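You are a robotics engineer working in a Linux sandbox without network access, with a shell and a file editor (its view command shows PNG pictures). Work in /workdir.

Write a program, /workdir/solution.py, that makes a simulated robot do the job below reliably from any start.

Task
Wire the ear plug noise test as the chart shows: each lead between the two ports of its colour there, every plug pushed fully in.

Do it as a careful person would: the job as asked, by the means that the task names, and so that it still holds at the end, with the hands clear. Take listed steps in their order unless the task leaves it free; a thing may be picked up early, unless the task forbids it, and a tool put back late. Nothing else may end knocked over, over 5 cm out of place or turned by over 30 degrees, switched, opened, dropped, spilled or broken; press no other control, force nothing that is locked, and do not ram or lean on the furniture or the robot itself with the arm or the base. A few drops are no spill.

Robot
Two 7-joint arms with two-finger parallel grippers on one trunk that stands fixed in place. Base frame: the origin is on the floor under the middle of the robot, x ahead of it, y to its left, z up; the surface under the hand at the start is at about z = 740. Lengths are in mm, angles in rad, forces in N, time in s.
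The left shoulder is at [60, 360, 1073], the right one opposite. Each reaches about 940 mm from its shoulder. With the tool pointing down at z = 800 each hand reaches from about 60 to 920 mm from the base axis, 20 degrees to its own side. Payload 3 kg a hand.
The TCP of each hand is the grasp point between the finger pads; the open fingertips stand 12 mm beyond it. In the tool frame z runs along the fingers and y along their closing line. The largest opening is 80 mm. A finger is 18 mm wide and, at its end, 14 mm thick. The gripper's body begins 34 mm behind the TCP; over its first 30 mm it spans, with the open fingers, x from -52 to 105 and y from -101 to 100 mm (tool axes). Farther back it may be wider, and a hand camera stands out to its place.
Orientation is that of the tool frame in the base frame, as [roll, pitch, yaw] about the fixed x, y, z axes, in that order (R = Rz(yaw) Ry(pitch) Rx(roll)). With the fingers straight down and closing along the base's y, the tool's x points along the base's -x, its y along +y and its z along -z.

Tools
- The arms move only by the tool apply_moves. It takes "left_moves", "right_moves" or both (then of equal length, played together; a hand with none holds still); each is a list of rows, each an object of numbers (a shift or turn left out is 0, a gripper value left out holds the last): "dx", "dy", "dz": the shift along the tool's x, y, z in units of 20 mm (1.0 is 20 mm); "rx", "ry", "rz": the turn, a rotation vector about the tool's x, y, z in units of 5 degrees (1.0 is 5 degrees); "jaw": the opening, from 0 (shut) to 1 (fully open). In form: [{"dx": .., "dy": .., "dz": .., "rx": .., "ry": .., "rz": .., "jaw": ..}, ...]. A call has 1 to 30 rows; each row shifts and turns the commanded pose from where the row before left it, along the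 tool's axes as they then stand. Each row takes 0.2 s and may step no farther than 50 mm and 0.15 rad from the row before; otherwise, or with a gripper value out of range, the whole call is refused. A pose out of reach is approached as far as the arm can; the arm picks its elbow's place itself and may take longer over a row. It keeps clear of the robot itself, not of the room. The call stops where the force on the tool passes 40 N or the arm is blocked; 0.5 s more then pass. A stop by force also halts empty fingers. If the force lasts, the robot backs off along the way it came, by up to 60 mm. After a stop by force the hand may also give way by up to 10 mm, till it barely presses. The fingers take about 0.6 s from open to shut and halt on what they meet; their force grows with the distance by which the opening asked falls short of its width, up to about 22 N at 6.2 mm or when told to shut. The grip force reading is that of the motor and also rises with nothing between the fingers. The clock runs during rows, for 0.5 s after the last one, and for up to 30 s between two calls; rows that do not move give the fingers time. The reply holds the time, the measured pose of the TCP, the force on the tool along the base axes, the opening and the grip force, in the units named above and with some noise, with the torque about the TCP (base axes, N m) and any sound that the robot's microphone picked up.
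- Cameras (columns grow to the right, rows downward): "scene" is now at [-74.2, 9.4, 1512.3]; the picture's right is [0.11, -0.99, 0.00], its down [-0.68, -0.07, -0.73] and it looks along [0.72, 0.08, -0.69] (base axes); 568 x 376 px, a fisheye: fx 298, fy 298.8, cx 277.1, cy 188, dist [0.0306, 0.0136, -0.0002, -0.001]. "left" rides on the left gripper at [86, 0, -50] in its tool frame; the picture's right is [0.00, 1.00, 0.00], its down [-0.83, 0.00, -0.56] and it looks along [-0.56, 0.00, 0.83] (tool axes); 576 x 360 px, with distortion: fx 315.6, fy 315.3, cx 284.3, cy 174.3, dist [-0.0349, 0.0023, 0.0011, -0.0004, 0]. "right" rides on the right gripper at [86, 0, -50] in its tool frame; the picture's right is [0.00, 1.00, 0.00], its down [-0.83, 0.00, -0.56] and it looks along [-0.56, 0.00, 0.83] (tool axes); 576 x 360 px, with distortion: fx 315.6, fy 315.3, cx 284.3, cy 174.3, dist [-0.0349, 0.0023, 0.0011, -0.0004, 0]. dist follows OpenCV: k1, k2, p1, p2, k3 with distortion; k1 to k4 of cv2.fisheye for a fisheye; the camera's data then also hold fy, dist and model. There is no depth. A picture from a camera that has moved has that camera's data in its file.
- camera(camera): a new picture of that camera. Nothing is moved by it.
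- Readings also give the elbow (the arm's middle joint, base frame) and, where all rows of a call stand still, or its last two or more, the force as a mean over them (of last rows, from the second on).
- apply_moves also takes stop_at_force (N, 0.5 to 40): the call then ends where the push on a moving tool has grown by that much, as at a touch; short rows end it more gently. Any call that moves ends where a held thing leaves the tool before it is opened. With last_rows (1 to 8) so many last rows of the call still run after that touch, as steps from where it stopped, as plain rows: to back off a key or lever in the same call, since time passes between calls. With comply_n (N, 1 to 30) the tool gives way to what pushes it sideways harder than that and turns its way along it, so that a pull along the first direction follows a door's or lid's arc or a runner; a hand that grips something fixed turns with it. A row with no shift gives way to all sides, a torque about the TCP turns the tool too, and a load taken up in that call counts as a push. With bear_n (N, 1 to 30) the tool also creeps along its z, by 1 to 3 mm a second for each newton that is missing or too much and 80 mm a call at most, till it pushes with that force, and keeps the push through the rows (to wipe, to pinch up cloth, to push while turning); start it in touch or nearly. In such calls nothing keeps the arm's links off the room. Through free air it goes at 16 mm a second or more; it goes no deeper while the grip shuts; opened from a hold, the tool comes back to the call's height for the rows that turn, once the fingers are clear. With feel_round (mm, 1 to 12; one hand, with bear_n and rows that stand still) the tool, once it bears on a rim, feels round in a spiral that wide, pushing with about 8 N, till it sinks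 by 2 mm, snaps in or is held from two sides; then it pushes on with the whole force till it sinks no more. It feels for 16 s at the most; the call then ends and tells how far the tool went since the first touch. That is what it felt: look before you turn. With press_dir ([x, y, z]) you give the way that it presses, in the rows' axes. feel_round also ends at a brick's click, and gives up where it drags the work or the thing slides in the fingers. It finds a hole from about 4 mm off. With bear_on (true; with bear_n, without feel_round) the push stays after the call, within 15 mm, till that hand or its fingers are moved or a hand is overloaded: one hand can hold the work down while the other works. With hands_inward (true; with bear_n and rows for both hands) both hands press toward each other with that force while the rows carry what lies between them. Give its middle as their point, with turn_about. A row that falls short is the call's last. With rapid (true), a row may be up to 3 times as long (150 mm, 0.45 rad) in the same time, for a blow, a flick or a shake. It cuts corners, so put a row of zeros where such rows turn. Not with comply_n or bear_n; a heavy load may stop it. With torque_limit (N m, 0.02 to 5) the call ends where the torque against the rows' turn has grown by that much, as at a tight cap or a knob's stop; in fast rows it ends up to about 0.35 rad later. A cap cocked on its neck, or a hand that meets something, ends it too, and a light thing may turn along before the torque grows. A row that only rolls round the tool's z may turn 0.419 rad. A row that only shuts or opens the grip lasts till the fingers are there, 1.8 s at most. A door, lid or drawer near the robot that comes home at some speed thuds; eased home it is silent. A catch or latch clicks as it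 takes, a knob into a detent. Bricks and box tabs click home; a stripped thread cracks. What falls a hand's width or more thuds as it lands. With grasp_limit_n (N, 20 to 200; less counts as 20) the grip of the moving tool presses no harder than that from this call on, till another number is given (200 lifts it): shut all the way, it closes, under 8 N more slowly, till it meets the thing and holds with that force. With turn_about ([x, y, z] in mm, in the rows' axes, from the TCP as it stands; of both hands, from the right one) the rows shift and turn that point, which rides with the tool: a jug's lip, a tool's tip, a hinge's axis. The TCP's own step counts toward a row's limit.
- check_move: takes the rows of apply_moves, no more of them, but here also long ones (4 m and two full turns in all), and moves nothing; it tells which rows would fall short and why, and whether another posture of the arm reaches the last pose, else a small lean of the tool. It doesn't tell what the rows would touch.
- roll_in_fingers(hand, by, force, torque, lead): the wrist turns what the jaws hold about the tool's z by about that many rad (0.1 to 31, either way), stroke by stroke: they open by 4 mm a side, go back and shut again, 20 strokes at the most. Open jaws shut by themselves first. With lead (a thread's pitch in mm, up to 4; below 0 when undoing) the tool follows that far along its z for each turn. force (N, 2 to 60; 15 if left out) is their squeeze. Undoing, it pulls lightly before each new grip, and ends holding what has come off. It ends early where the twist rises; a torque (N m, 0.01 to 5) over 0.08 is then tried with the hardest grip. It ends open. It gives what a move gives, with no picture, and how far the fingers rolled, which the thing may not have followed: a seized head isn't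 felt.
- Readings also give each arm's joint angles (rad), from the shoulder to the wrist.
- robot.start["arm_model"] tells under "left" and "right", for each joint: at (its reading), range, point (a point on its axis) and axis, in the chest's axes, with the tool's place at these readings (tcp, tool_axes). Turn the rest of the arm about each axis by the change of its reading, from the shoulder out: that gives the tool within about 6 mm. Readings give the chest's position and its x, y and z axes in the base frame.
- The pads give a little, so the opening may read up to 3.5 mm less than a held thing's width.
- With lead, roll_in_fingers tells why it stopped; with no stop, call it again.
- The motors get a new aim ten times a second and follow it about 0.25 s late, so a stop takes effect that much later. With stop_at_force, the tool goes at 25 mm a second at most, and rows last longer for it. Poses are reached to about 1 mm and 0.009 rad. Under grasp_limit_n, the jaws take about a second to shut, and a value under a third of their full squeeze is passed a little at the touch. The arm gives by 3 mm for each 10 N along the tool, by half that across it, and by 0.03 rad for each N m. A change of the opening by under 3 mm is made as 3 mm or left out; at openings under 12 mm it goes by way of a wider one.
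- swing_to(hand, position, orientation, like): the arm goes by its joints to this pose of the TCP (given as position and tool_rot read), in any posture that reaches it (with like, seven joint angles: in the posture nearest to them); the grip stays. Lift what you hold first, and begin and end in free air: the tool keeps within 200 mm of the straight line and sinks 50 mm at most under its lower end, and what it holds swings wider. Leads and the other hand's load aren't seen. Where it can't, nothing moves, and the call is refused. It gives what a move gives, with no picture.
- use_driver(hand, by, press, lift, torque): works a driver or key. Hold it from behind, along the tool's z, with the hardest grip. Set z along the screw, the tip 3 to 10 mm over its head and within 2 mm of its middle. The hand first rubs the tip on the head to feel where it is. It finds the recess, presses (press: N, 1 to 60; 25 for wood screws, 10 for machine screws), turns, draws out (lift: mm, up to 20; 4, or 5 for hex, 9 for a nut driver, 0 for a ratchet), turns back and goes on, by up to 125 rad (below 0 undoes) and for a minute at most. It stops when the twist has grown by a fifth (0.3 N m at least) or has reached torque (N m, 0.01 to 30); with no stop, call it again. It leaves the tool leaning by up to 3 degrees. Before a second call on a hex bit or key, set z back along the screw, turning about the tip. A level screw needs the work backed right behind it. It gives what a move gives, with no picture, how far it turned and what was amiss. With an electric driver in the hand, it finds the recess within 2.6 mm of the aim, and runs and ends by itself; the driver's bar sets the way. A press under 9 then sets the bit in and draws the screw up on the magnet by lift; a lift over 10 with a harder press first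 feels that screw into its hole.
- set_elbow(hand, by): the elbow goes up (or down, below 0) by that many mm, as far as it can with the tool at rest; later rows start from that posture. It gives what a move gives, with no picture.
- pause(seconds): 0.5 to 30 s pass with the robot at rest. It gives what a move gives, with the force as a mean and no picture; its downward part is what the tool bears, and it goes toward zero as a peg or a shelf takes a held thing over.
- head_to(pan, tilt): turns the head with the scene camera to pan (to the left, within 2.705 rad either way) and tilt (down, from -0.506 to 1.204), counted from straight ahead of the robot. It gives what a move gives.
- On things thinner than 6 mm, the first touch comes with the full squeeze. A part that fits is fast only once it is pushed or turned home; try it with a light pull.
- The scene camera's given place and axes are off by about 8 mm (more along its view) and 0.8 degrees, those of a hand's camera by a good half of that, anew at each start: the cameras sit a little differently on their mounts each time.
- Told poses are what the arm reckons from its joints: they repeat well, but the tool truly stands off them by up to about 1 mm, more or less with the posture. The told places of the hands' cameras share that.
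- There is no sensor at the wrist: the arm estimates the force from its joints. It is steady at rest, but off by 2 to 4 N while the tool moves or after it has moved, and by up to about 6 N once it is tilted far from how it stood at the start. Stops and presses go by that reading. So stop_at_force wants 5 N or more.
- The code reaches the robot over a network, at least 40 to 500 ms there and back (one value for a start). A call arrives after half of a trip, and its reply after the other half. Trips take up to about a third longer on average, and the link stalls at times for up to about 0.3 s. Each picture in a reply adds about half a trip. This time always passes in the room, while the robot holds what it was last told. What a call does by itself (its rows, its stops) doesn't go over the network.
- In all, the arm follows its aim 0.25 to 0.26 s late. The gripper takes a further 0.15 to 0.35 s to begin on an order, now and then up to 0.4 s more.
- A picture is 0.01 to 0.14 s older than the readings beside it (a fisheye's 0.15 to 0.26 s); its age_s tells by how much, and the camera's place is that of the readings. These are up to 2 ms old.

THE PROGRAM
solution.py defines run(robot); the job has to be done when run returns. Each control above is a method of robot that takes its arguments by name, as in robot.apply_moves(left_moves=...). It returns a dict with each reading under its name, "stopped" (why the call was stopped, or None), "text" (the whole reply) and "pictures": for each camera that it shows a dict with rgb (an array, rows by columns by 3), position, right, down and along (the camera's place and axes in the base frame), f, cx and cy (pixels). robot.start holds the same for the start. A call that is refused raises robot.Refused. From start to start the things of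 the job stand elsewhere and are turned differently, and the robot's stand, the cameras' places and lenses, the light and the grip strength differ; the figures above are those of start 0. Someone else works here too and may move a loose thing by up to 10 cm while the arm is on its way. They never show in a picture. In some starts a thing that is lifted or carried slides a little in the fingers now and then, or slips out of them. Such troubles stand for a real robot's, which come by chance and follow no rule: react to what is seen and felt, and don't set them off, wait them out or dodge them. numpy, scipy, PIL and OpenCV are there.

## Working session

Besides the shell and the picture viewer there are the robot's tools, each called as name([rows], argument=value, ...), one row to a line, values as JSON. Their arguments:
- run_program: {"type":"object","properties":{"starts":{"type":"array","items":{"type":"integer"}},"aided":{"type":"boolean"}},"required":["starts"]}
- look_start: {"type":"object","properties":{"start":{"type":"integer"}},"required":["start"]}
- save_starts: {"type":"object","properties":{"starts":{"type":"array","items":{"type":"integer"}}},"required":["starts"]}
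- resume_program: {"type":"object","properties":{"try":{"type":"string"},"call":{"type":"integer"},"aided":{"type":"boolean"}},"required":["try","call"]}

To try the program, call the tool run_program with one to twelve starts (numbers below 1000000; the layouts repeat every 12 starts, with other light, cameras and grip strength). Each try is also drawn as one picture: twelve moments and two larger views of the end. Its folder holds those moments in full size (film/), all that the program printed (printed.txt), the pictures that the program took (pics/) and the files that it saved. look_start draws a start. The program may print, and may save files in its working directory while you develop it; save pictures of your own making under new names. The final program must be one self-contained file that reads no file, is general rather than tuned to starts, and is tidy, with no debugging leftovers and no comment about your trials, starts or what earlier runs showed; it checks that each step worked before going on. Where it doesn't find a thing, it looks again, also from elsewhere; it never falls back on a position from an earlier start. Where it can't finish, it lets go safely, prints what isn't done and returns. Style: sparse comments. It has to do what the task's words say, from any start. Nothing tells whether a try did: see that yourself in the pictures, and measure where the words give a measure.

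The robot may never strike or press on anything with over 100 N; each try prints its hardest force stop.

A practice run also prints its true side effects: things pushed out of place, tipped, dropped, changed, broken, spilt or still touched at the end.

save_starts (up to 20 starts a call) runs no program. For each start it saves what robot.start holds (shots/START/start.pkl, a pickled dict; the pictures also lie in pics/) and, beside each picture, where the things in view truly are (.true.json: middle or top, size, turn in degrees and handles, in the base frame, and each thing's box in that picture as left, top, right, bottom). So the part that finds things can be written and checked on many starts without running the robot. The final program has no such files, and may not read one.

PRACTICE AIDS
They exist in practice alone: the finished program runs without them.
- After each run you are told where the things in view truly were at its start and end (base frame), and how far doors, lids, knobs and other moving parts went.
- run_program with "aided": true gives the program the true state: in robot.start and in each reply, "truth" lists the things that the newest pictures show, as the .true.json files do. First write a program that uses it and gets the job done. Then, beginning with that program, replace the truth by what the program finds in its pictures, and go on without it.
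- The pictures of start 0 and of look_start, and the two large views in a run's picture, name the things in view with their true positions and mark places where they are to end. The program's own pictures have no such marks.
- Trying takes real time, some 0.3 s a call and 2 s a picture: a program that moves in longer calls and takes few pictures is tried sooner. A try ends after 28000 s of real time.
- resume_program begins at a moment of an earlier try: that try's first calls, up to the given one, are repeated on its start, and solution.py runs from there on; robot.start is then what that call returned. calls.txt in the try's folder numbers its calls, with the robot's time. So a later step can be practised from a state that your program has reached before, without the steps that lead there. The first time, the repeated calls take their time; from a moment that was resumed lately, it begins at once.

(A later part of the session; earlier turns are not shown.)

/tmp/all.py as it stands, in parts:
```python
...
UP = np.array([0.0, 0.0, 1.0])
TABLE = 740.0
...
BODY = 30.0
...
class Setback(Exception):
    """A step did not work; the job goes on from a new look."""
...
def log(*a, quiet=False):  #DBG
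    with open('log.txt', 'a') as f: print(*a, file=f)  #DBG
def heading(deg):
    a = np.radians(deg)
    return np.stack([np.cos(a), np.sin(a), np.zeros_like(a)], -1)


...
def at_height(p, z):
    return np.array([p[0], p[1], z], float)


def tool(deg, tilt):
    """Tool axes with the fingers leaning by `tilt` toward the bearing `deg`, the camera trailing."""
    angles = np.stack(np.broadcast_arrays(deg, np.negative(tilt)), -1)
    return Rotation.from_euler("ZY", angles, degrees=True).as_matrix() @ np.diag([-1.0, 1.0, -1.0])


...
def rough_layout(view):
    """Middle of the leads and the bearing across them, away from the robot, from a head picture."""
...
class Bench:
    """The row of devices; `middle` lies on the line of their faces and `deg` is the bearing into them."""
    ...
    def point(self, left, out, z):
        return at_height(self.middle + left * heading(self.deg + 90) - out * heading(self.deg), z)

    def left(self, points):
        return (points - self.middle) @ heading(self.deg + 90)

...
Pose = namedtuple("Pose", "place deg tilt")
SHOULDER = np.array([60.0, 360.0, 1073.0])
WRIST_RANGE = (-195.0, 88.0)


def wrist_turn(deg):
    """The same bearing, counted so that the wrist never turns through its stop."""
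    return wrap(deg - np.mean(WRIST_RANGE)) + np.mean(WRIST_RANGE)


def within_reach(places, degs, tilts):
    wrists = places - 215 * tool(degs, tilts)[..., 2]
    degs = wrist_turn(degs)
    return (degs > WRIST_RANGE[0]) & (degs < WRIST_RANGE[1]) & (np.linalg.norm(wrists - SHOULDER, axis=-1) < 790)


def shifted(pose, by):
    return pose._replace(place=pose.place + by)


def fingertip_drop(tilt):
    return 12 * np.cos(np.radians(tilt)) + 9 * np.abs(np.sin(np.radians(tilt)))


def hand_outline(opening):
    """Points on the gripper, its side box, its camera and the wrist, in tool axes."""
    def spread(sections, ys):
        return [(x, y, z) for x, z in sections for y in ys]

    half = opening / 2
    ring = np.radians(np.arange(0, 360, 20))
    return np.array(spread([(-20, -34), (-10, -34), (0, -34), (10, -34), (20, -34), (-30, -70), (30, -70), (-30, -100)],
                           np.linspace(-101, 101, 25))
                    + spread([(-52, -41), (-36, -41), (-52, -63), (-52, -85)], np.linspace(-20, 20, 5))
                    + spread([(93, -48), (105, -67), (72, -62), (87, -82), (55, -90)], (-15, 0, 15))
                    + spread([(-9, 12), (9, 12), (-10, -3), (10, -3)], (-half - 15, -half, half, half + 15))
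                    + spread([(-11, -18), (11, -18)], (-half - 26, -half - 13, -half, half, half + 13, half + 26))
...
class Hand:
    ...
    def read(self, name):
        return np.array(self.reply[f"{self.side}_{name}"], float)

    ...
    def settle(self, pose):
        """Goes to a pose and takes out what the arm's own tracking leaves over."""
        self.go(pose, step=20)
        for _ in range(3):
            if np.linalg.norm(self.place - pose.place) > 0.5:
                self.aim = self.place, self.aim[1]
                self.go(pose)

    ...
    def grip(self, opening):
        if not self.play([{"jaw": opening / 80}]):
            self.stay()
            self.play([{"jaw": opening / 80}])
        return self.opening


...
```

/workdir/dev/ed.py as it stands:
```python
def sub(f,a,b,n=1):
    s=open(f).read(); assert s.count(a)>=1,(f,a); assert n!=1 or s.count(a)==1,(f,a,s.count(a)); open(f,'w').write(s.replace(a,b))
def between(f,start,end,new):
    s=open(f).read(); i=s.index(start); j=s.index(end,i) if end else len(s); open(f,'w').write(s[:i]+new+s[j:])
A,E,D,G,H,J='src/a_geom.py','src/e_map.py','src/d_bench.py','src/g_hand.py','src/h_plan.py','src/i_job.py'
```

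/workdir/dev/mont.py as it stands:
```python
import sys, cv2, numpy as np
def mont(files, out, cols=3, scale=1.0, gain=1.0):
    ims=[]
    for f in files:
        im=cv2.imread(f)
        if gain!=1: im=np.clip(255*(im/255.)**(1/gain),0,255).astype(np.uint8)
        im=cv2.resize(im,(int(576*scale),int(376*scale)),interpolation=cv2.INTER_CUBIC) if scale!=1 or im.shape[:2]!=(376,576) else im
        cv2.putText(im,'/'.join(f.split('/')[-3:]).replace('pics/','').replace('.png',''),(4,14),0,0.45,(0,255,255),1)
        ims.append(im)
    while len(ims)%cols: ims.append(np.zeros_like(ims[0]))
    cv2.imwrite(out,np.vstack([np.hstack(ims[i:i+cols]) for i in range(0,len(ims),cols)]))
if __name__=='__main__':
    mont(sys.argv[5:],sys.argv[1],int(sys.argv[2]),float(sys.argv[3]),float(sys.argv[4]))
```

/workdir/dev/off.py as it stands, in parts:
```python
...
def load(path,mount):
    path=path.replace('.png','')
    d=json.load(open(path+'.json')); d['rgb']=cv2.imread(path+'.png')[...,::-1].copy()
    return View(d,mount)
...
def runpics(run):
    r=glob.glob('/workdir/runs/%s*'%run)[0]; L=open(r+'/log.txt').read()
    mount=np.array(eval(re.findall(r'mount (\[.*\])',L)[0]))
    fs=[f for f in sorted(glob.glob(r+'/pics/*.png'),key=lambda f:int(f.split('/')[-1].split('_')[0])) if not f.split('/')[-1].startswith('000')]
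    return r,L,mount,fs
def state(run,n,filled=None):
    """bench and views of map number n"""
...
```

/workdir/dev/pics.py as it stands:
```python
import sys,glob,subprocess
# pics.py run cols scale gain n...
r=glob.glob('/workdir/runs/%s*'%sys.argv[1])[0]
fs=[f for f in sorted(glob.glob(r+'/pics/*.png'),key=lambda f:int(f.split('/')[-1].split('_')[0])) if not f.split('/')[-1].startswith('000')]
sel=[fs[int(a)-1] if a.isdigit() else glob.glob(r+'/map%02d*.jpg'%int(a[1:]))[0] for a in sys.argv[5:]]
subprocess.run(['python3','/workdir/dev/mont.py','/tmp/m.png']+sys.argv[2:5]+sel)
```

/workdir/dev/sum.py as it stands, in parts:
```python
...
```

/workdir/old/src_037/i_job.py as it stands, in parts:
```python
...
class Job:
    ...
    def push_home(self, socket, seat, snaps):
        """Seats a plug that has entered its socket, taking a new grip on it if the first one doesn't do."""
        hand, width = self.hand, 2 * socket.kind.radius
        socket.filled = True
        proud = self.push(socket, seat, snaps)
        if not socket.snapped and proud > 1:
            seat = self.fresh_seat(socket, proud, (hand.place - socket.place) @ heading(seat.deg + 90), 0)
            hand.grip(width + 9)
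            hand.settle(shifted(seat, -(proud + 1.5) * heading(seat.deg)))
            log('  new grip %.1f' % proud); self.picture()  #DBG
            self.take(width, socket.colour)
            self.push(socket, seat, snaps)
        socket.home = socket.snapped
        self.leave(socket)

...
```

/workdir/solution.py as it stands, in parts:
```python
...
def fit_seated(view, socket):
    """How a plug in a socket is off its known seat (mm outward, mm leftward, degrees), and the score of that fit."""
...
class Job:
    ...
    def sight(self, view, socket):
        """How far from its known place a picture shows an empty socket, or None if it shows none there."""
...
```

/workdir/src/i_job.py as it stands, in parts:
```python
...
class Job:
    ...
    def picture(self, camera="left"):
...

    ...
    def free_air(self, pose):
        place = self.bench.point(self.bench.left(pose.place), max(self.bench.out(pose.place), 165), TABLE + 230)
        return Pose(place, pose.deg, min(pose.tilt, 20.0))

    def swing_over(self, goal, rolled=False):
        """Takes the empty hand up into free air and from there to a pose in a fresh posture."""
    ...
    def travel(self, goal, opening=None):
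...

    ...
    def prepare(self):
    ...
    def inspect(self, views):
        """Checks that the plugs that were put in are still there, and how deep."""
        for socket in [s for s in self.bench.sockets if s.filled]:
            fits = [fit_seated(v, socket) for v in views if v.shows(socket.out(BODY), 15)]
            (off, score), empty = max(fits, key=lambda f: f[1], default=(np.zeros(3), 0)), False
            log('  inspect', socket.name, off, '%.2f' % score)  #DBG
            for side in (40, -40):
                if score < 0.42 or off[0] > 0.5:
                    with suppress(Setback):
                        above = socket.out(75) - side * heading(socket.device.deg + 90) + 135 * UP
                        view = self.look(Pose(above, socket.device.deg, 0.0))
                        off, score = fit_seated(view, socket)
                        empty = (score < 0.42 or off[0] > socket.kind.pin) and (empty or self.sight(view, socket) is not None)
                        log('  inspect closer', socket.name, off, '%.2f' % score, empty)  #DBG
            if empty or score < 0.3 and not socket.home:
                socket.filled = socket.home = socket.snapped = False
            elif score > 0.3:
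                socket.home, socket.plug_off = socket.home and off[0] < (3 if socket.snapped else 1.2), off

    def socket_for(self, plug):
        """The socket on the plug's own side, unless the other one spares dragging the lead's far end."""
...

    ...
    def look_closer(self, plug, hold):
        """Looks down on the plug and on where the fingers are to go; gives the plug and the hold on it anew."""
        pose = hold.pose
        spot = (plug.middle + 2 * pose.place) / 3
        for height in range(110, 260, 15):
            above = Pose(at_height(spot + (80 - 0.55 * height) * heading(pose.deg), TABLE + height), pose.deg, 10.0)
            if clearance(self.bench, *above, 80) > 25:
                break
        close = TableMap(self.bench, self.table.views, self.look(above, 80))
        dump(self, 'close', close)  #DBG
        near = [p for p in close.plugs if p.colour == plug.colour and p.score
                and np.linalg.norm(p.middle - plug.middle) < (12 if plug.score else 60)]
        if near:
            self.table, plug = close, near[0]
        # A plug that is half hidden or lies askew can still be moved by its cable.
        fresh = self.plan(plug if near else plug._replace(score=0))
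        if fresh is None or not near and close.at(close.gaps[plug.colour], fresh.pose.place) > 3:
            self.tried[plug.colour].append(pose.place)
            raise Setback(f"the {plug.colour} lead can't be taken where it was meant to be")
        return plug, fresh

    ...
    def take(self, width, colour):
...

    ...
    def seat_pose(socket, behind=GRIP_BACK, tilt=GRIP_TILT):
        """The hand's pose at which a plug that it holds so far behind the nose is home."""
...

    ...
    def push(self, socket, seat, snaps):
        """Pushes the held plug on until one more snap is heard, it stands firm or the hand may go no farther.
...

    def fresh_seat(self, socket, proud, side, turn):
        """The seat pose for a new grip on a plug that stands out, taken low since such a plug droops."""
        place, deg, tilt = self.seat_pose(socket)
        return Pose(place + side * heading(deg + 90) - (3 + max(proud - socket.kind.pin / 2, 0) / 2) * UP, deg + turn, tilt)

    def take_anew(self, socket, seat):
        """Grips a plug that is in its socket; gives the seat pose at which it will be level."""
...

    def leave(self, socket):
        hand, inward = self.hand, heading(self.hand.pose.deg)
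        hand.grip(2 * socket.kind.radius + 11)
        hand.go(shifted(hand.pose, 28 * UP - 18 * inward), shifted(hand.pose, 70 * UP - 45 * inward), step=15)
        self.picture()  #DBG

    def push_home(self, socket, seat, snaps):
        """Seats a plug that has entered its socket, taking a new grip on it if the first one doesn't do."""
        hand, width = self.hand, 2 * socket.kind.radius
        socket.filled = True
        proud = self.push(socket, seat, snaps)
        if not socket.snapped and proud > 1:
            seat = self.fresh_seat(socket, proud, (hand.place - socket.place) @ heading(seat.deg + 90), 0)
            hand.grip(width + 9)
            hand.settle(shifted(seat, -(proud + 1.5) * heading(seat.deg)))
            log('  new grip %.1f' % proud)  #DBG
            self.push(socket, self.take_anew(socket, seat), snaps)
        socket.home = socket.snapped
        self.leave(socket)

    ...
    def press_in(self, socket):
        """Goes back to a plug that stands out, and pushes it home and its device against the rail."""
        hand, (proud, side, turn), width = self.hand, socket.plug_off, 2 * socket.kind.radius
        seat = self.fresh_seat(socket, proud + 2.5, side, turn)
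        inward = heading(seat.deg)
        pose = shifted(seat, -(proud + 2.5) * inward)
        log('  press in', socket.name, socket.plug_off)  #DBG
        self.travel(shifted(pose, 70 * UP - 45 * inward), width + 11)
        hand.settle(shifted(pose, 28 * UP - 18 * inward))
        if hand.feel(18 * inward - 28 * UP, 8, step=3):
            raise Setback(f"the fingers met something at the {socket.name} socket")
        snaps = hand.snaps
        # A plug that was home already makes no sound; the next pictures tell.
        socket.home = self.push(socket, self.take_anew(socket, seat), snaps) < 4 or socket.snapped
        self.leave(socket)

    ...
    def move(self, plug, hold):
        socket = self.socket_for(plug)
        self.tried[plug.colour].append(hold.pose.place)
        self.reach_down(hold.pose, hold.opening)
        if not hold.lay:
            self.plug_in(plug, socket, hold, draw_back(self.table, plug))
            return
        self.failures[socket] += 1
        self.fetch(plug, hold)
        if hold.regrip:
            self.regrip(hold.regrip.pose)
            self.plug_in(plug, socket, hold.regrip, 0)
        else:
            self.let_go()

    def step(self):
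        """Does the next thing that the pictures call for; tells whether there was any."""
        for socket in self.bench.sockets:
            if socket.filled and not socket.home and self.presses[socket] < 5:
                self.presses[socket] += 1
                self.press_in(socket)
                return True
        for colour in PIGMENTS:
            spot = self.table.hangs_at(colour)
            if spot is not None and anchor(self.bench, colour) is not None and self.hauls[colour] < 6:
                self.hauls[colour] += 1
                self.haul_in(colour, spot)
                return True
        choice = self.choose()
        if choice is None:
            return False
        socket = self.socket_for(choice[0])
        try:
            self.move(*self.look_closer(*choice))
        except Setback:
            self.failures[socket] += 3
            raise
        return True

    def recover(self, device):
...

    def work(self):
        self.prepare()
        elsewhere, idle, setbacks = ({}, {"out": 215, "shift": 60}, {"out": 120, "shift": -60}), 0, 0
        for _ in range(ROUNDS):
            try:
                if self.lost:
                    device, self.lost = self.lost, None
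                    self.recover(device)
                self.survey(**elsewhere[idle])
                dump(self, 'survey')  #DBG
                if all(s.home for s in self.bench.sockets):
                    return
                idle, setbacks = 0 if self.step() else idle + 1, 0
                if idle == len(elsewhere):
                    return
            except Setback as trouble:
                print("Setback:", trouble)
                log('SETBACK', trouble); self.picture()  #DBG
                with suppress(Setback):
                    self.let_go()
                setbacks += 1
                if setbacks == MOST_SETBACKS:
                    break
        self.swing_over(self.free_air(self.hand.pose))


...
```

View /tmp/m.png

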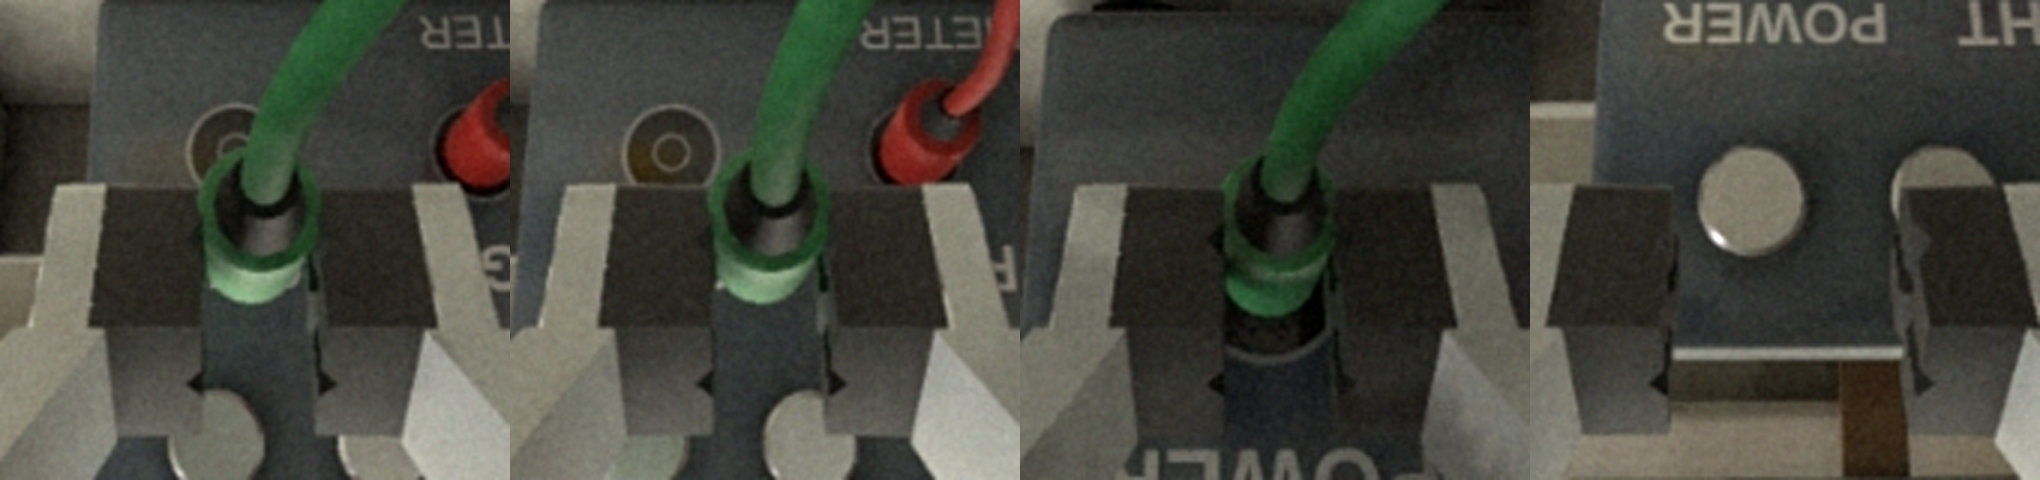

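```bash
cd /workdir; cat > /tmp/e4.py <<'EOF'
exec(open('dev/ed.py').read())
between(J,"    def fresh_seat(","    def leave(",'''    def new_grip(self, socket, proud, side, turn):
        """The pose for gripping a plug that stands out, and therefore droops, and the seat pose for that grip."""
        place, deg, tilt = self.seat_pose(socket)
        seat = Pose(place + side * heading(deg + 90) - 1.5 * UP, deg + turn, tilt)
        droop = min(0.7 * (BODY + proud) / max(socket.kind.pin - proud, 1), 5)
        return shifted(seat, -(proud + 2) * heading(seat.deg) - droop * UP), seat

''')
between(J,"            seat = self.fresh_seat(socket, proud, (hand","        socket.home = socket.snapped",'''            pose, seat = self.new_grip(socket, proud, (hand.place - socket.place) @ heading(seat.deg + 90), 0)
            hand.grip(width + 9)
            hand.settle(pose)
            log('  new grip %.1f' % proud); self.picture()  #DBG
            self.take(width, socket.colour)
            self.push(socket, seat, snaps)
''')
sub(J,'''        hand, (proud, side, turn), width = self.hand, socket.plug_off, 2 * socket.kind.radius
        seat = self.fresh_seat(socket, proud + 2.5, side, turn)
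        inward = heading(seat.deg)
        pose = shifted(seat, -(proud + 2.5) * inward)
''','''        hand, width, (pose, seat) = self.hand, 2 * socket.kind.radius, self.new_grip(socket, *socket.plug_off)
        inward = heading(seat.deg)
''')
sub(J,'''        # A plug that was home already makes no sound; the next pictures tell.
        socket.home = self.push(socket, self.take_anew(socket, seat), snaps) < 4''','''        self.take(width, socket.colour)
        # A plug that was home already makes no sound; the next pictures tell.
        socket.home = self.push(socket, seat, snaps) < 4''')
EOF
python3 /tmp/e4.py; python3 - <<'EOF'
exec(open('/workdir/dev/off.py').read())
import pickle
EOF
cat dev/off.py | head -40; grep -n "swing_over\|self.look(\|look_into\|self.travel" src/i_job.py
```

```text
import sys,glob,json,re,importlib.util,pickle
import numpy as np, cv2
np.set_printoptions(precision=2,suppress=True,linewidth=200)
src=''.join(open(f).read() for f in sorted(glob.glob('/workdir/src/*.py')))
open('/tmp/all.py','w').write(src)
exec(compile(src,'/tmp/all.py','exec'))
def load(path,mount):
    path=path.replace('.png','')
    d=json.load(open(path+'.json')); d['rgb']=cv2.imread(path+'.png')[...,::-1].copy()
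    return View(d,mount)
def save(f,im): cv2.imwrite(f,np.ascontiguousarray(np.clip(im,0,255).astype(np.uint8)[...,::-1]) if im.ndim==3 else im)
def truth(s):
    T={}
    for c in ['scene','left','right']:
        for t in json.load(open('/workdir/shots/%d/pics/000_%s.true.json'%(s%12,c)))['things']:
            if 'size' in t: T[(t['name'],tuple(t['centre']))]=t
    return list(T.values())
def tile(ims,cols):
    h=max(i.shape[0] for i in ims); w=max(i.shape[1] for i in ims)
    ims=[np.pad(i,((0,h-i.shape[0]),(0,w-i.shape[1]),(0,0))) for i in ims]
    while len(ims)%cols: ims.append(np.zeros_like(ims[0]))
    return np.vstack([np.hstack(ims[i:i+cols]) for i in range(0,len(ims),cols)])
COL=dict(red=(255,0,0),yellow=(255,255,0),green=(0,255,0),blue=(0,120,255))
def drawmap(M):
    im=np.zeros(M.points.shape,np.float32)
    for i,v in enumerate(M.sources): im[M.source==i]=v.sample(v.rgb,M.points[M.source==i])*.7*M.seen[M.source==i][:,None]
    for k in PIGMENTS: im[M.gaps[k]==0]=np.array(COL[k])*.75
    im[M.gap_aloft==0]=im[M.gap_aloft==0]*.6+100
    im=np.ascontiguousarray(im.astype(np.uint8))
    I=lambda p: tuple(int(round(x)) for x in M.cell(p))
    for p in M.plugs:
        cv2.arrowedLine(im,I(p.middle),I(p.middle+50*heading(p.deg)),(255,255,255),1)
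        for q in p.cable[::2]: cv2.circle(im,I(q),1,(255,255,255),-1)
    return im
def bench008(s):
    P=np.load('dev/ports%d.npy'%s); m=np.array([t for t in truth(s) if t['name']=='level meter'][0]['centre'])
    if len(P)==7: P=np.vstack([at_height(m+340*heading(45)+52*heading(135),780.5),P])
    b=Bench(at_height(P.mean(0),740),-45.); i=0
    for d in b.devices:
        p=P[i:i+len(d.sockets)]; i+=len(p); d.face=p.mean(0); d.deg=bearing(p[0]-p[-1])-90 if len(p)>1 else -45
47:    def swing_over(self, goal, rolled=False):
62:            self.swing_over(self.free_air(goal))
66:        self.travel(pose, opening)
85:            self.swing_over(Pose(bench.point(left, out, TABLE + 280), bench.deg, -12.0))
100:                    sightings += self.rings(self.look_into(left, bench.deg, back, z), 0.45)
107:    def look_into(self, left, deg, back, z):
108:        return self.look(Pose(self.bench.point(left, 0, TABLE + z) - back * heading(deg), deg, 25.0), 80)
117:                    close.append(self.look_into(left, bench.deg + swing * (-1) ** i, back, z))
135:            views.append(self.look_into(bench.left(device.face) + side, bench.deg + swing, 165, 165))
170:            colours = read_chart(self.look(Pose(self.bench.point(left, 130, TABLE + z), self.bench.deg, tilt), 80), self.bench)
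186:        self.swing_over(shifted(touches[0], 170 * UP - 110 * inward), rolled=bench.left(device.face) < 0)
187:        self.travel(shifted(touches[0], away), 22)
238:                        view = self.look(Pose(above, socket.device.deg, 0.0))
321:        close = TableMap(self.bench, self.table.views, self.look(above, 80))
338:        self.travel(shifted(pose, max(height, 90) * UP), opening)
413:        self.travel(shifted(above, 70 * UP), 70)
598:        self.travel(shifted(pose, 70 * UP - 45 * inward), width + 11)
687:        self.swing_over(self.free_air(self.hand.pose))
```

View /workdir/runs/037_start119/film.png

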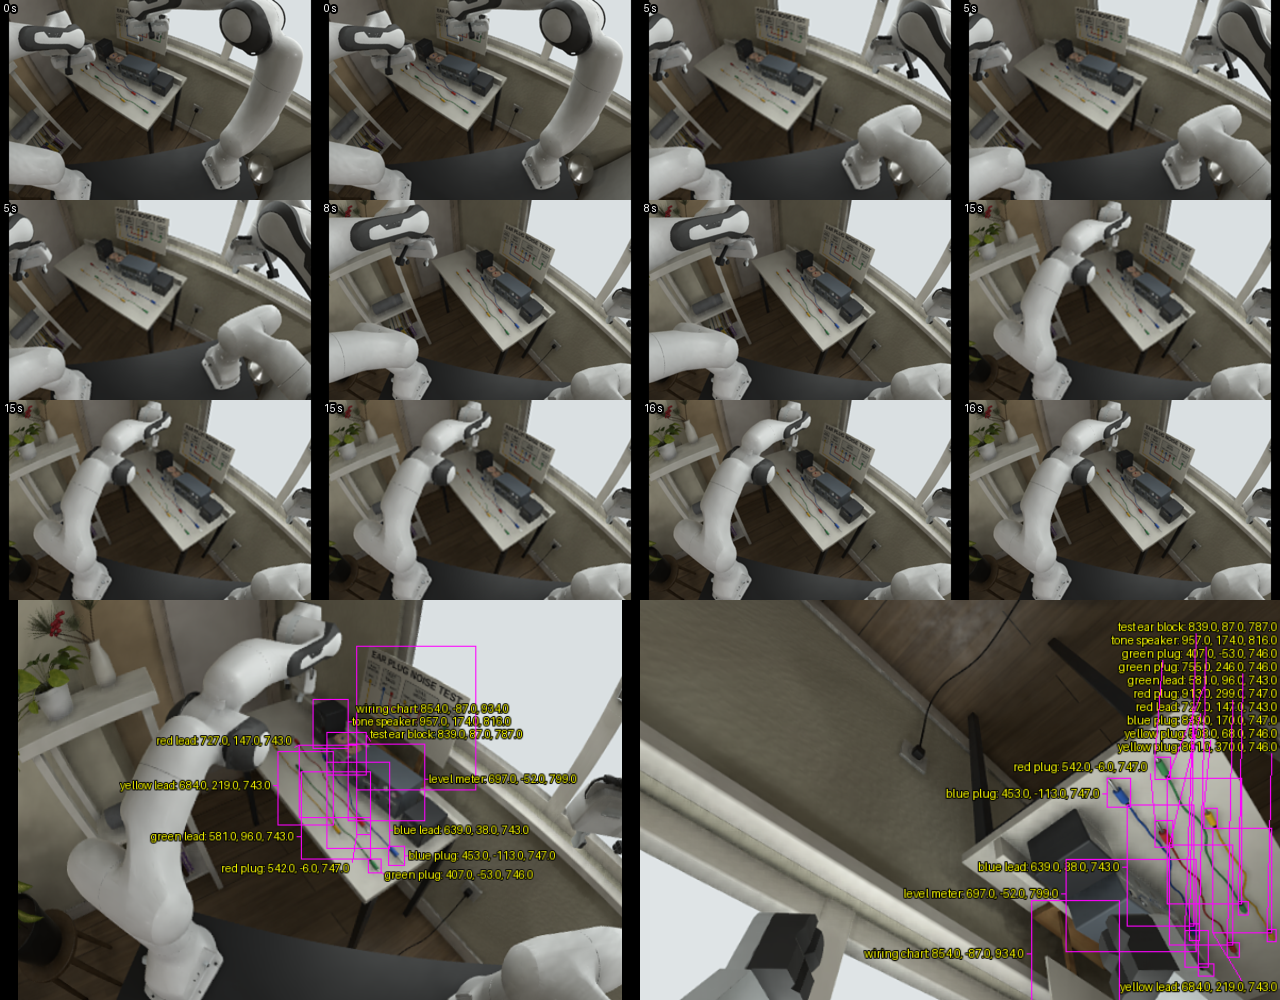

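```bash
cd /workdir; cat > /tmp/t.py <<'EOF'
exec(open('/workdir/dev/off.py').read())
out=[]
for r in sorted(glob.glob('runs/0[23]*'),key=lambda r:(int(r.split('start')[1])%12,r)):
    if int(r[5:8]) not in (27,29,31,37): continue
    f=[x for x in sorted(glob.glob(r+'/pics/*scene.png')) if '/000' not in x]
    if not f: continue
    L=rough_layout(load(f[0],np.zeros(6)))
    s=int(r.split('start')[1]); ms=glob.glob('runs/031_start*/map01_survey.pkl')+glob.glob('runs/029_start*/map01_survey.pkl')
    st=pickle.load(open([m for m in ms if int(m.split('start')[1].split('/')[0])%12==s%12][0],'rb')); b=Bench(st['middle'],st['deg'])
    if L is None: print(r,None); continue
    m=L[0]+100*heading(L[1]); out.append('%d:%s(%.0f,%.0f,%.0f)'%(s%12,s,b.left(m),b.out(m),L[1]-b.deg))
print('  '.join(out))
EOF
python3 /tmp/t.py
```

```text
0:72(51,17,-1)  0:72(51,17,-1)  0:96(42,-20,-2)  0:108(45,1,-2)  1:73(72,19,4)  1:85(49,21,3)  1:97(88,17,3)  1:109(71,13,3)  2:74(28,-26,-1)  2:86(4,26,-2)  2:98(7,31,-3)  2:110(-19,31,-1)  3:75(4,21,2)  3:87(18,60,3)  3:87(19,60,3)  3:111(28,44,2)  4:76(-35,3,1)  4:88(-11,33,-1)  4:88(-13,33,-1)  4:112(-38,16,1)  5:77(-12,26,2)  5:89(-1,46,2)  5:101(10,38,2)  5:113(18,53,3)  6:78(-15,-9,1)  6:90(24,-2,3)  6:102(-25,-10,0)  6:114(52,-5,3)  7:79(-21,33,-1)  7:91(-31,16,-1)  7:103(9,5,-1)  7:115(8,24,-1)  8:80(51,15,2)  8:92(59,9,1)  8:92(59,9,1)  8:116(57,5,2)  9:81(-27,23,-0)  9:93(8,20,0)  9:105(-21,41,-0)  9:117(-5,45,1)  10:82(7,26,-1)  10:94(-31,28,2)  10:106(37,14,-2)  10:118(-38,28,2)  11:83(-5,-10,-5)  11:95(13,7,-4)  11:107(28,7,-5)  11:119(11,-27,-6)
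```

```bash
cd /workdir; cat > /tmp/e5.py <<'EOF'
exec(open('dev/ed.py').read())
sub(G,'''WRIST_RANGE = (-195.0, 88.0)
''','''REACH = 790.0
WRIST_RANGE = (-195.0, 88.0)
''')
between(G,"def within_reach(","def fingertip_drop",'''def shifted(pose, by):
    return pose._replace(place=pose.place + by)


def to_wrist(places, degs, tilts):
    return places - 215 * tool(degs, tilts)[..., 2] - SHOULDER


def within_reach(places, degs, tilts):
    turns = wrist_turn(degs)
    return (turns > WRIST_RANGE[0]) & (turns < WRIST_RANGE[1]) & (np.linalg.norm(to_wrist(places, degs, tilts), axis=-1) < REACH)


def drawn_in(pose):
    """The pose, drawn level toward the shoulder if it lies beyond the arm's reach."""
    arm = to_wrist(*pose)
    return shifted(pose, -at_height(arm, 0) * max(1 - np.sqrt(REACH**2 - arm[2] ** 2) / np.hypot(*arm[:2]), 0))


''')
sub(J,"        return Pose(place, pose.deg, min(pose.tilt, 20.0))","        return drawn_in(Pose(place, pose.deg, min(pose.tilt, 20.0)))")
sub(J,"        self.travel(pose, opening)\n        return self.picture()","        self.travel(drawn_in(pose), opening)\n        return self.picture()")
sub(J,"self.swing_over(Pose(bench.point(left, out, TABLE + 280), bench.deg, -12.0))","self.swing_over(drawn_in(Pose(bench.point(left, out, TABLE + 280), bench.deg, -12.0)))")
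sub(J,'''            self.tried[plug.colour].append(pose.place)
            raise Setback(f"the {plug.colour} lead can't''','''            raise Setback(f"the {plug.colour} lead can't''')
sub(J,"        self.tried[plug.colour].append(hold.pose.place)\n        self.reach_down","        self.reach_down")
sub(J,'''        socket = self.socket_for(choice[0])
        try:
            self.move(*self.look_closer(*choice))
        except Setback:
            self.failures[socket] += 3
            raise
        return True
''','''        (plug, hold), socket = choice, self.socket_for(choice[0])
        try:
            plug, hold = self.look_closer(plug, hold)
            self.move(plug, hold)
        except Setback:
            self.failures[socket] += 3
            raise
        finally:
            self.tried[plug.colour].append(hold.pose.place)
        return True
''')
sub(J,'''    def work(self):
        self.prepare()
''','''    def work(self):
        try:
            self.prepare()
        except Setback as trouble:
            print("Setback:", trouble)
            self.prepare()
''')
EOF
python3 /tmp/e5.py; sed -i "s/src=src.replace('        self.prepare()\\\\n','        restore(self)\\\\n')/src=src.replace('            self.prepare()\\\\n','            restore(self)\\\\n')/" dev/build.py; grep -n "restore(self)" dev/build.py | cut -c1-120; sed -n 40,70p dev/off.py; sed -n 680,690p runs/037_start110/log.txt | cut -c1-80; grep -n -B3 "inspect closer level meter POWER" runs/037_start11[56]/log.txt | grep "picture\|closer" | cut -c1-120 | head -24
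```

```text
11:    src=src.replace('            self.prepare()\n','            restore(self)\n')+'''
        p=P[i:i+len(d.sockets)]; i+=len(p); d.face=p.mean(0); d.deg=bearing(p[0]-p[-1])-90 if len(p)>1 else -45
    b.align()
    for so,c in zip(b.sockets,'yellow blue red yellow blue red green green'.split()): so.colour=c
    return b
def runpics(run):
    r=glob.glob('/workdir/runs/%s*'%run)[0]; L=open(r+'/log.txt').read()
    mount=np.array(eval(re.findall(r'mount (\[.*\])',L)[0]))
    fs=[f for f in sorted(glob.glob(r+'/pics/*.png'),key=lambda f:int(f.split('/')[-1].split('_')[0])) if not f.split('/')[-1].startswith('000')]
    return r,L,mount,fs
def state(run,n,filled=None):
    """bench and views of map number n"""
    r,L,mount,fs=runpics(run)
    st=pickle.load(open(glob.glob(r+'/map%02d*.pkl'%n)[0],'rb'))
    b=Bench(st['middle'],st['deg'])
    b.limits=st['limits']
    for d,(f,deg) in zip(b.devices,st['devices']): d.face,d.deg=f,deg
    for s,(c,f,h) in zip(b.sockets,st['sockets']): s.colour,s.filled,s.home=c,f,h
    return b,[load(fs[i-1],mount) for i in st['views']],st
  inspect level meter LEFT [ 0. -2.  2.] 0.60
  inspect level meter RIGHT [-1.5 -1.   0. ] 0.69
  inspect level meter POWER [ 34.  -1. -10.] 0.42
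   play 10 {} [531.5   9.6 915.1] F [1.  0.9 1.4] op 22.8 q [ 0.5  0.3  0.1  2.1
  picture 85 left
  inspect closer level meter POWER [ 34. -22.  -7.] 0.46 False
   play 2 {} [588.3  65.  916.1] F [0.  0.8 1.9] op 22.8 q [ 0.4  0.4  0.1  2.  
  picture 86 left
  inspect closer level meter POWER [ 33.5  -9.5 -12. ] 0.45 False
MAP map19_survey clock 863.5
  press in level meter POWER [ 33.5  -9.5 -12. ]
runs/037_start115/log.txt-665-  picture 82 left
runs/037_start115/log.txt:666:  inspect closer level meter POWER [ 6. -2.  2.] 0.75 False
runs/037_start115/log.txt-668-  picture 83 left
runs/037_start115/log.txt:669:  inspect closer level meter POWER [6.5 0.  0. ] 0.76 False
runs/037_start115/log.txt-718-  picture 88 left
runs/037_start115/log.txt:719:  inspect closer level meter POWER [ 30.  -24.5  -2. ] 0.48 False
runs/037_start115/log.txt-721-  picture 89 left
runs/037_start115/log.txt:722:  inspect closer level meter POWER [ 30.  -11.5  -5. ] 0.46 False
runs/037_start115/log.txt-750-  picture 94 left
runs/037_start115/log.txt:751:  inspect closer level meter POWER [ 30.  -24.5  -2. ] 0.49 False
runs/037_start115/log.txt-753-  picture 95 left
runs/037_start115/log.txt:754:  inspect closer level meter POWER [ 29.5 -11.5  -7. ] 0.47 False
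runs/037_start115/log.txt-782-  picture 100 left
runs/037_start115/log.txt:783:  inspect closer level meter POWER [ 30. -25.   0.] 0.48 False
runs/037_start115/log.txt-785-  picture 101 left
runs/037_start115/log.txt:786:  inspect closer level meter POWER [ 29.5 -12.   -7. ] 0.48 False
runs/037_start115/log.txt-812-  picture 106 left
runs/037_start115/log.txt:813:  inspect closer level meter POWER [ 30.  -24.5  -4. ] 0.48 False
runs/037_start115/log.txt-815-  picture 107 left
runs/037_start115/log.txt:816:  inspect closer level meter POWER [ 30.  -11.5  -5. ] 0.48 False
runs/037_start115/log.txt-843-  picture 112 left
runs/037_start115/log.txt:844:  inspect closer level meter POWER [ 30. -25.  -4.] 0.48 False
runs/037_start115/log.txt-846-  picture 113 left
runs/037_start115/log.txt:847:  inspect closer level meter POWER [ 30.  -11.5  -5. ] 0.48 False
```

```bash
cd /workdir; cat > /tmp/t.py <<'EOF'
exec(open('/workdir/dev/off.py').read())
def log(*a,**k): pass
J=Job.__new__(Job)
for run,m,ns in (('037_start110',19,(85,86)),('037_start115',20,(82,83,88,89,94,95)),('037_start116',19,(71,72,95,96))):
    b,_,st=state(run,m); r,L,mount,fs=runpics(run); s=b.sockets[6]
    for n in ns:
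        v=load(fs[n-1],st['mount']); print(run,n,fit_seated(v,s),J.sight(v,s))
EOF
python3 /tmp/t.py; python3 dev/build.py; python3 -m pyflakes solution.py 2>&1 | head
```

```text
037_start110 85 (array([ 34., -22.,  -7.]), np.float32(0.46350023)) [-0.3 -0.3 -0.6]
037_start110 86 (array([ 33.5,  -9.5, -12. ]), np.float32(0.45185885)) [-0.4 -0.4 -0.7]
037_start115 82 (array([ 6., -2.,  2.]), np.float32(0.7464728)) [-0.4 -0.4 -0.3]
037_start115 83 (array([6.5, 0. , 0. ]), np.float32(0.75969803)) [ 0.2  0.2 -0.5]
037_start115 88 (array([ 30. , -24.5,  -2. ]), np.float32(0.477252)) [-0.1 -0.1  0.2]
037_start115 89 (array([ 30. , -11.5,  -5. ]), np.float32(0.4637766)) [-0.1 -0.1 -0.1]
037_start115 94 (array([ 30. , -24.5,  -2. ]), np.float32(0.48950347)) [-0.2 -0.2  0.2]
037_start115 95 (array([ 29.5, -11.5,  -7. ]), np.float32(0.47014073)) [ 0.2  0.2 -0.1]
037_start116 71 (array([5., 0., 0.]), np.float32(0.7399411)) None
037_start116 72 (array([ 5.,  1., -2.]), np.float32(0.74502915)) [ 0.   0.  -0.8]
037_start116 95 (array([ 32., -23., -20.]), np.float32(0.48676518)) [-0.3 -0.3 -0.3]
037_start116 96 (array([ 30.5, -11.5, -20. ]), np.float32(0.44219175)) [-0.2 -0.2 -0.3]
1847 lines
python3.13: No module named pyflakes
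```

```bash
cd /workdir; python3 dev/sum.py 037_start114 | grep -v "ring off\|push back\|shut in\|^ push \[" | cut -c1-200 | sed -n '45,60p;94,106p'; python3 dev/pics.py 037_start114 2 0.8 1.3 m15 m17 m19 m21 m27 m29
```

```text
 poke 0 0 depth 8.5 side 0.1 up 0.1
 pushed level meter RIGHT slid -13.5 short 13.2 F [-5.2 0.2 0.4]
 new grip 13.5
 rock
 pushed level meter RIGHT snap slid -1.1 short 0.0 F [-4.5 -0.7 1.5]
options [(y, 311, 182, 47, 0, 0), (y, -145, 132, -129, 0, 0), (g, -237, 157, -122, 0, 0), (g, -58, 17, -104, 0, 0)]
 lay yellow at (-16, 97, -69)
 pinch -143.0 133.0 deg -144 tilt 0 open 24 over -20 fwd True cost 3.0
options [(y, 341, 184, 80, 1, 0), (y, -20, 100, -54, 1, 0), (g, -202, 177, -111, 0, 0), (g, -54, 18, -93, 0, 0)]
 lay green at (58, 66, -33)
 pinch 18.0 82.0 deg -62 tilt 16 open 25 over 72 fwd True cost 3.7
options [(y, 375, 188, 67, 0, 0), (y, -31, 115, -52, 0, 0), (g, 318, 4, -29, 0, 0), (g, 44, 156, -72, 0, 0)]
 lay green at (-82, 193, -162)
 pinch 99.0 230.0 deg -81 tilt 8 open 25 over 68 fwd True cost 6.6
SETBACK the green lead is not in the fingers
options [(y, 370, 187, 42, 0, 0), (y, -38, 116, -58, 0, 0), (g, -57, 145, 53, 0, 0), (g, -15, 154, -12, 0, 0)]
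SETBACK the lead is caught on something
 inspect closer level meter LEFT [7.5 0. 2. ] 0.60 False
 inspect closer level meter LEFT [7.5 0. 0. ] 0.62 False
 inspect closer level meter RIGHT [7. 0. 2.] 0.78 False
 inspect closer level meter RIGHT [7.5 0. 0. ] 0.79 False
 inspect closer level meter POWER [4.5 0.5 0. ] 0.73 False
 inspect closer level meter POWER [5. 0. 2.] 0.77 False
 press in level meter LEFT [7.5 0. 0. ]
 pushed level meter LEFT slid -0.2 short 0.0 F [-3.5 -0.9 2.2]
 press in level meter RIGHT [-0.5 0. 0. ]
 pushed level meter RIGHT slid -0.4 short 0.0 F [-4.9 -0.9 2.9]
 press in level meter POWER [-2.5 0. 2. ]
 pushed level meter POWER slid 0.9 short 0.0 F [-4.7 -1.9 2.1]
```

View /tmp/m.png

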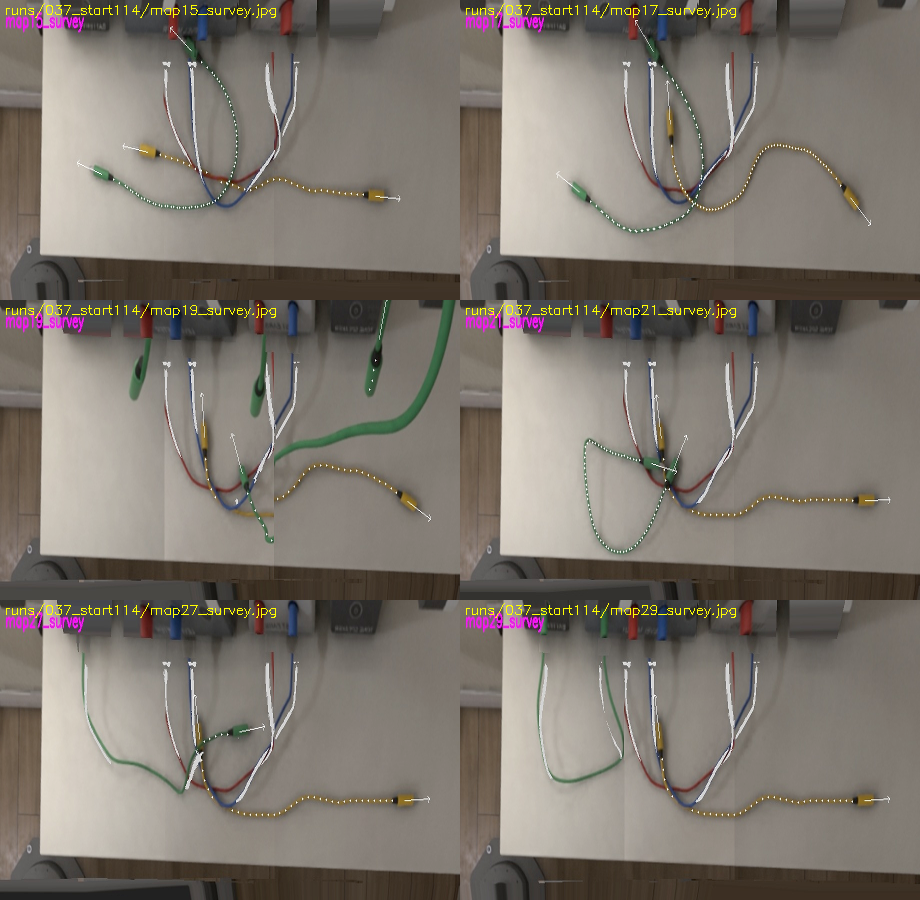

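```bash
cd /workdir; grep -n "lay green at (58" -A32 runs/037_start114/log.txt | sed 's/ q \[.*\]//' | cut -c1-150
```

```text
546:  lay green at (58, 66, -33) 
547-  pinch 18.0 82.0 deg -62 tilt 16 open 25 over 72 fwd True cost 3.7
548-   play 1 {} [687.5 168.8 754.2] F [0.1 0.1 4.2] op 2.0  
549-   play 18 {'stop_at_force': 9} [654.8 231.8 796.9] F [ 0.  -2.2  2.2] op 2.0  
550-  picture 74 left
551-   play 3 {'stop_at_force': 8} [646.2 237.6 789.2] F [ 1.1 -0.7  2.4] op 2.0  
552-   play 1 {} [646.3 237.7 789.4] F [ 1.1 -0.9  2.6] op 14.0  
553-   play 1 {} [646.3 237.7 789.4] F [ 1.1 -0.9  2.3] op 24.0  
554-   play 4 {} [645.2 237.9 844.3] F [ 1.  -0.8  0.1] op 24.0  
555-   play 1 {} [645.6 237.7 844. ] F [ 0.2 -1.3 -0.1] op 79.6  
556-   play 4 {} [642.4 241.3 969.6] F [1.1 0.4 0.1] op 79.6  
557-   swing [-0.4 -0.3 -0.3] [0.1 0.1 0.1] 
558-  picture 75 left
559-   swing [-0.2 -0.7  0.4] [ 0.1 -0.2 -0.1] 
560-  picture 76 left
561-   swing [ 0.8  1.  -0.3] [0. 0. 0.] 
562-  picture 77 left
563-  inspect test ears LEFT [-1.5 -0.5  0. ] 0.61
564-  inspect test ears RIGHT [-2.5 -0.5  0. ] 0.67
565-  inspect level meter LEFT [-1.5  0.   0. ] 0.58
566-  inspect level meter RIGHT [-1.  0.  2.] 0.73
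567-MAP map19_survey clock 718.2
568-options [('y', 375, 188, 67, 0, 0), ('y', -31, 115, -52, 0, 0), ('g', 318, 4, -29, 0, 0), ('g', 44, 156, -72, 0, 0)]
569-  shut in? yellow -31.0 1.1 1.1
570-   play 7 {} [663.3 218.1 850.8] F [0.  0.5 2.4] op 79.6  
571-  picture 78 left
572-MAP map20_close clock 723.5
573-   play 3 {} [645.  332.  843.4] F [ 0.6 -2.2  2.2] op 25.2  
574-   play 1 {} [645.5 332.1 798.5] F [-1.   1.  -0.4] op 25.2  
575-   play 3 {'stop_at_force': 9} [645.2 331.5 775. ] F [-0.8 -0.1  1.9] op 25.2  
576-   play 1 {} [645.2 331.4 772.7] F [-1.8 -0.4  2. ] op 25.2  
577-   play 18 {'stop_at_force': 6} [645.2 331.5 753.5] F [-0.8 -1.4  3.6] op 25.2  stopped in row 18 (left hand): TOUCH; the commanded pose now lies 
578-  down: off [ 0.1 -0.   0.4]
```

```bash
cd /workdir; python3 dev/pics.py 037_start114 3 1.0 1.3 73 74 75 76 78 79
```

```text
(no output)
```

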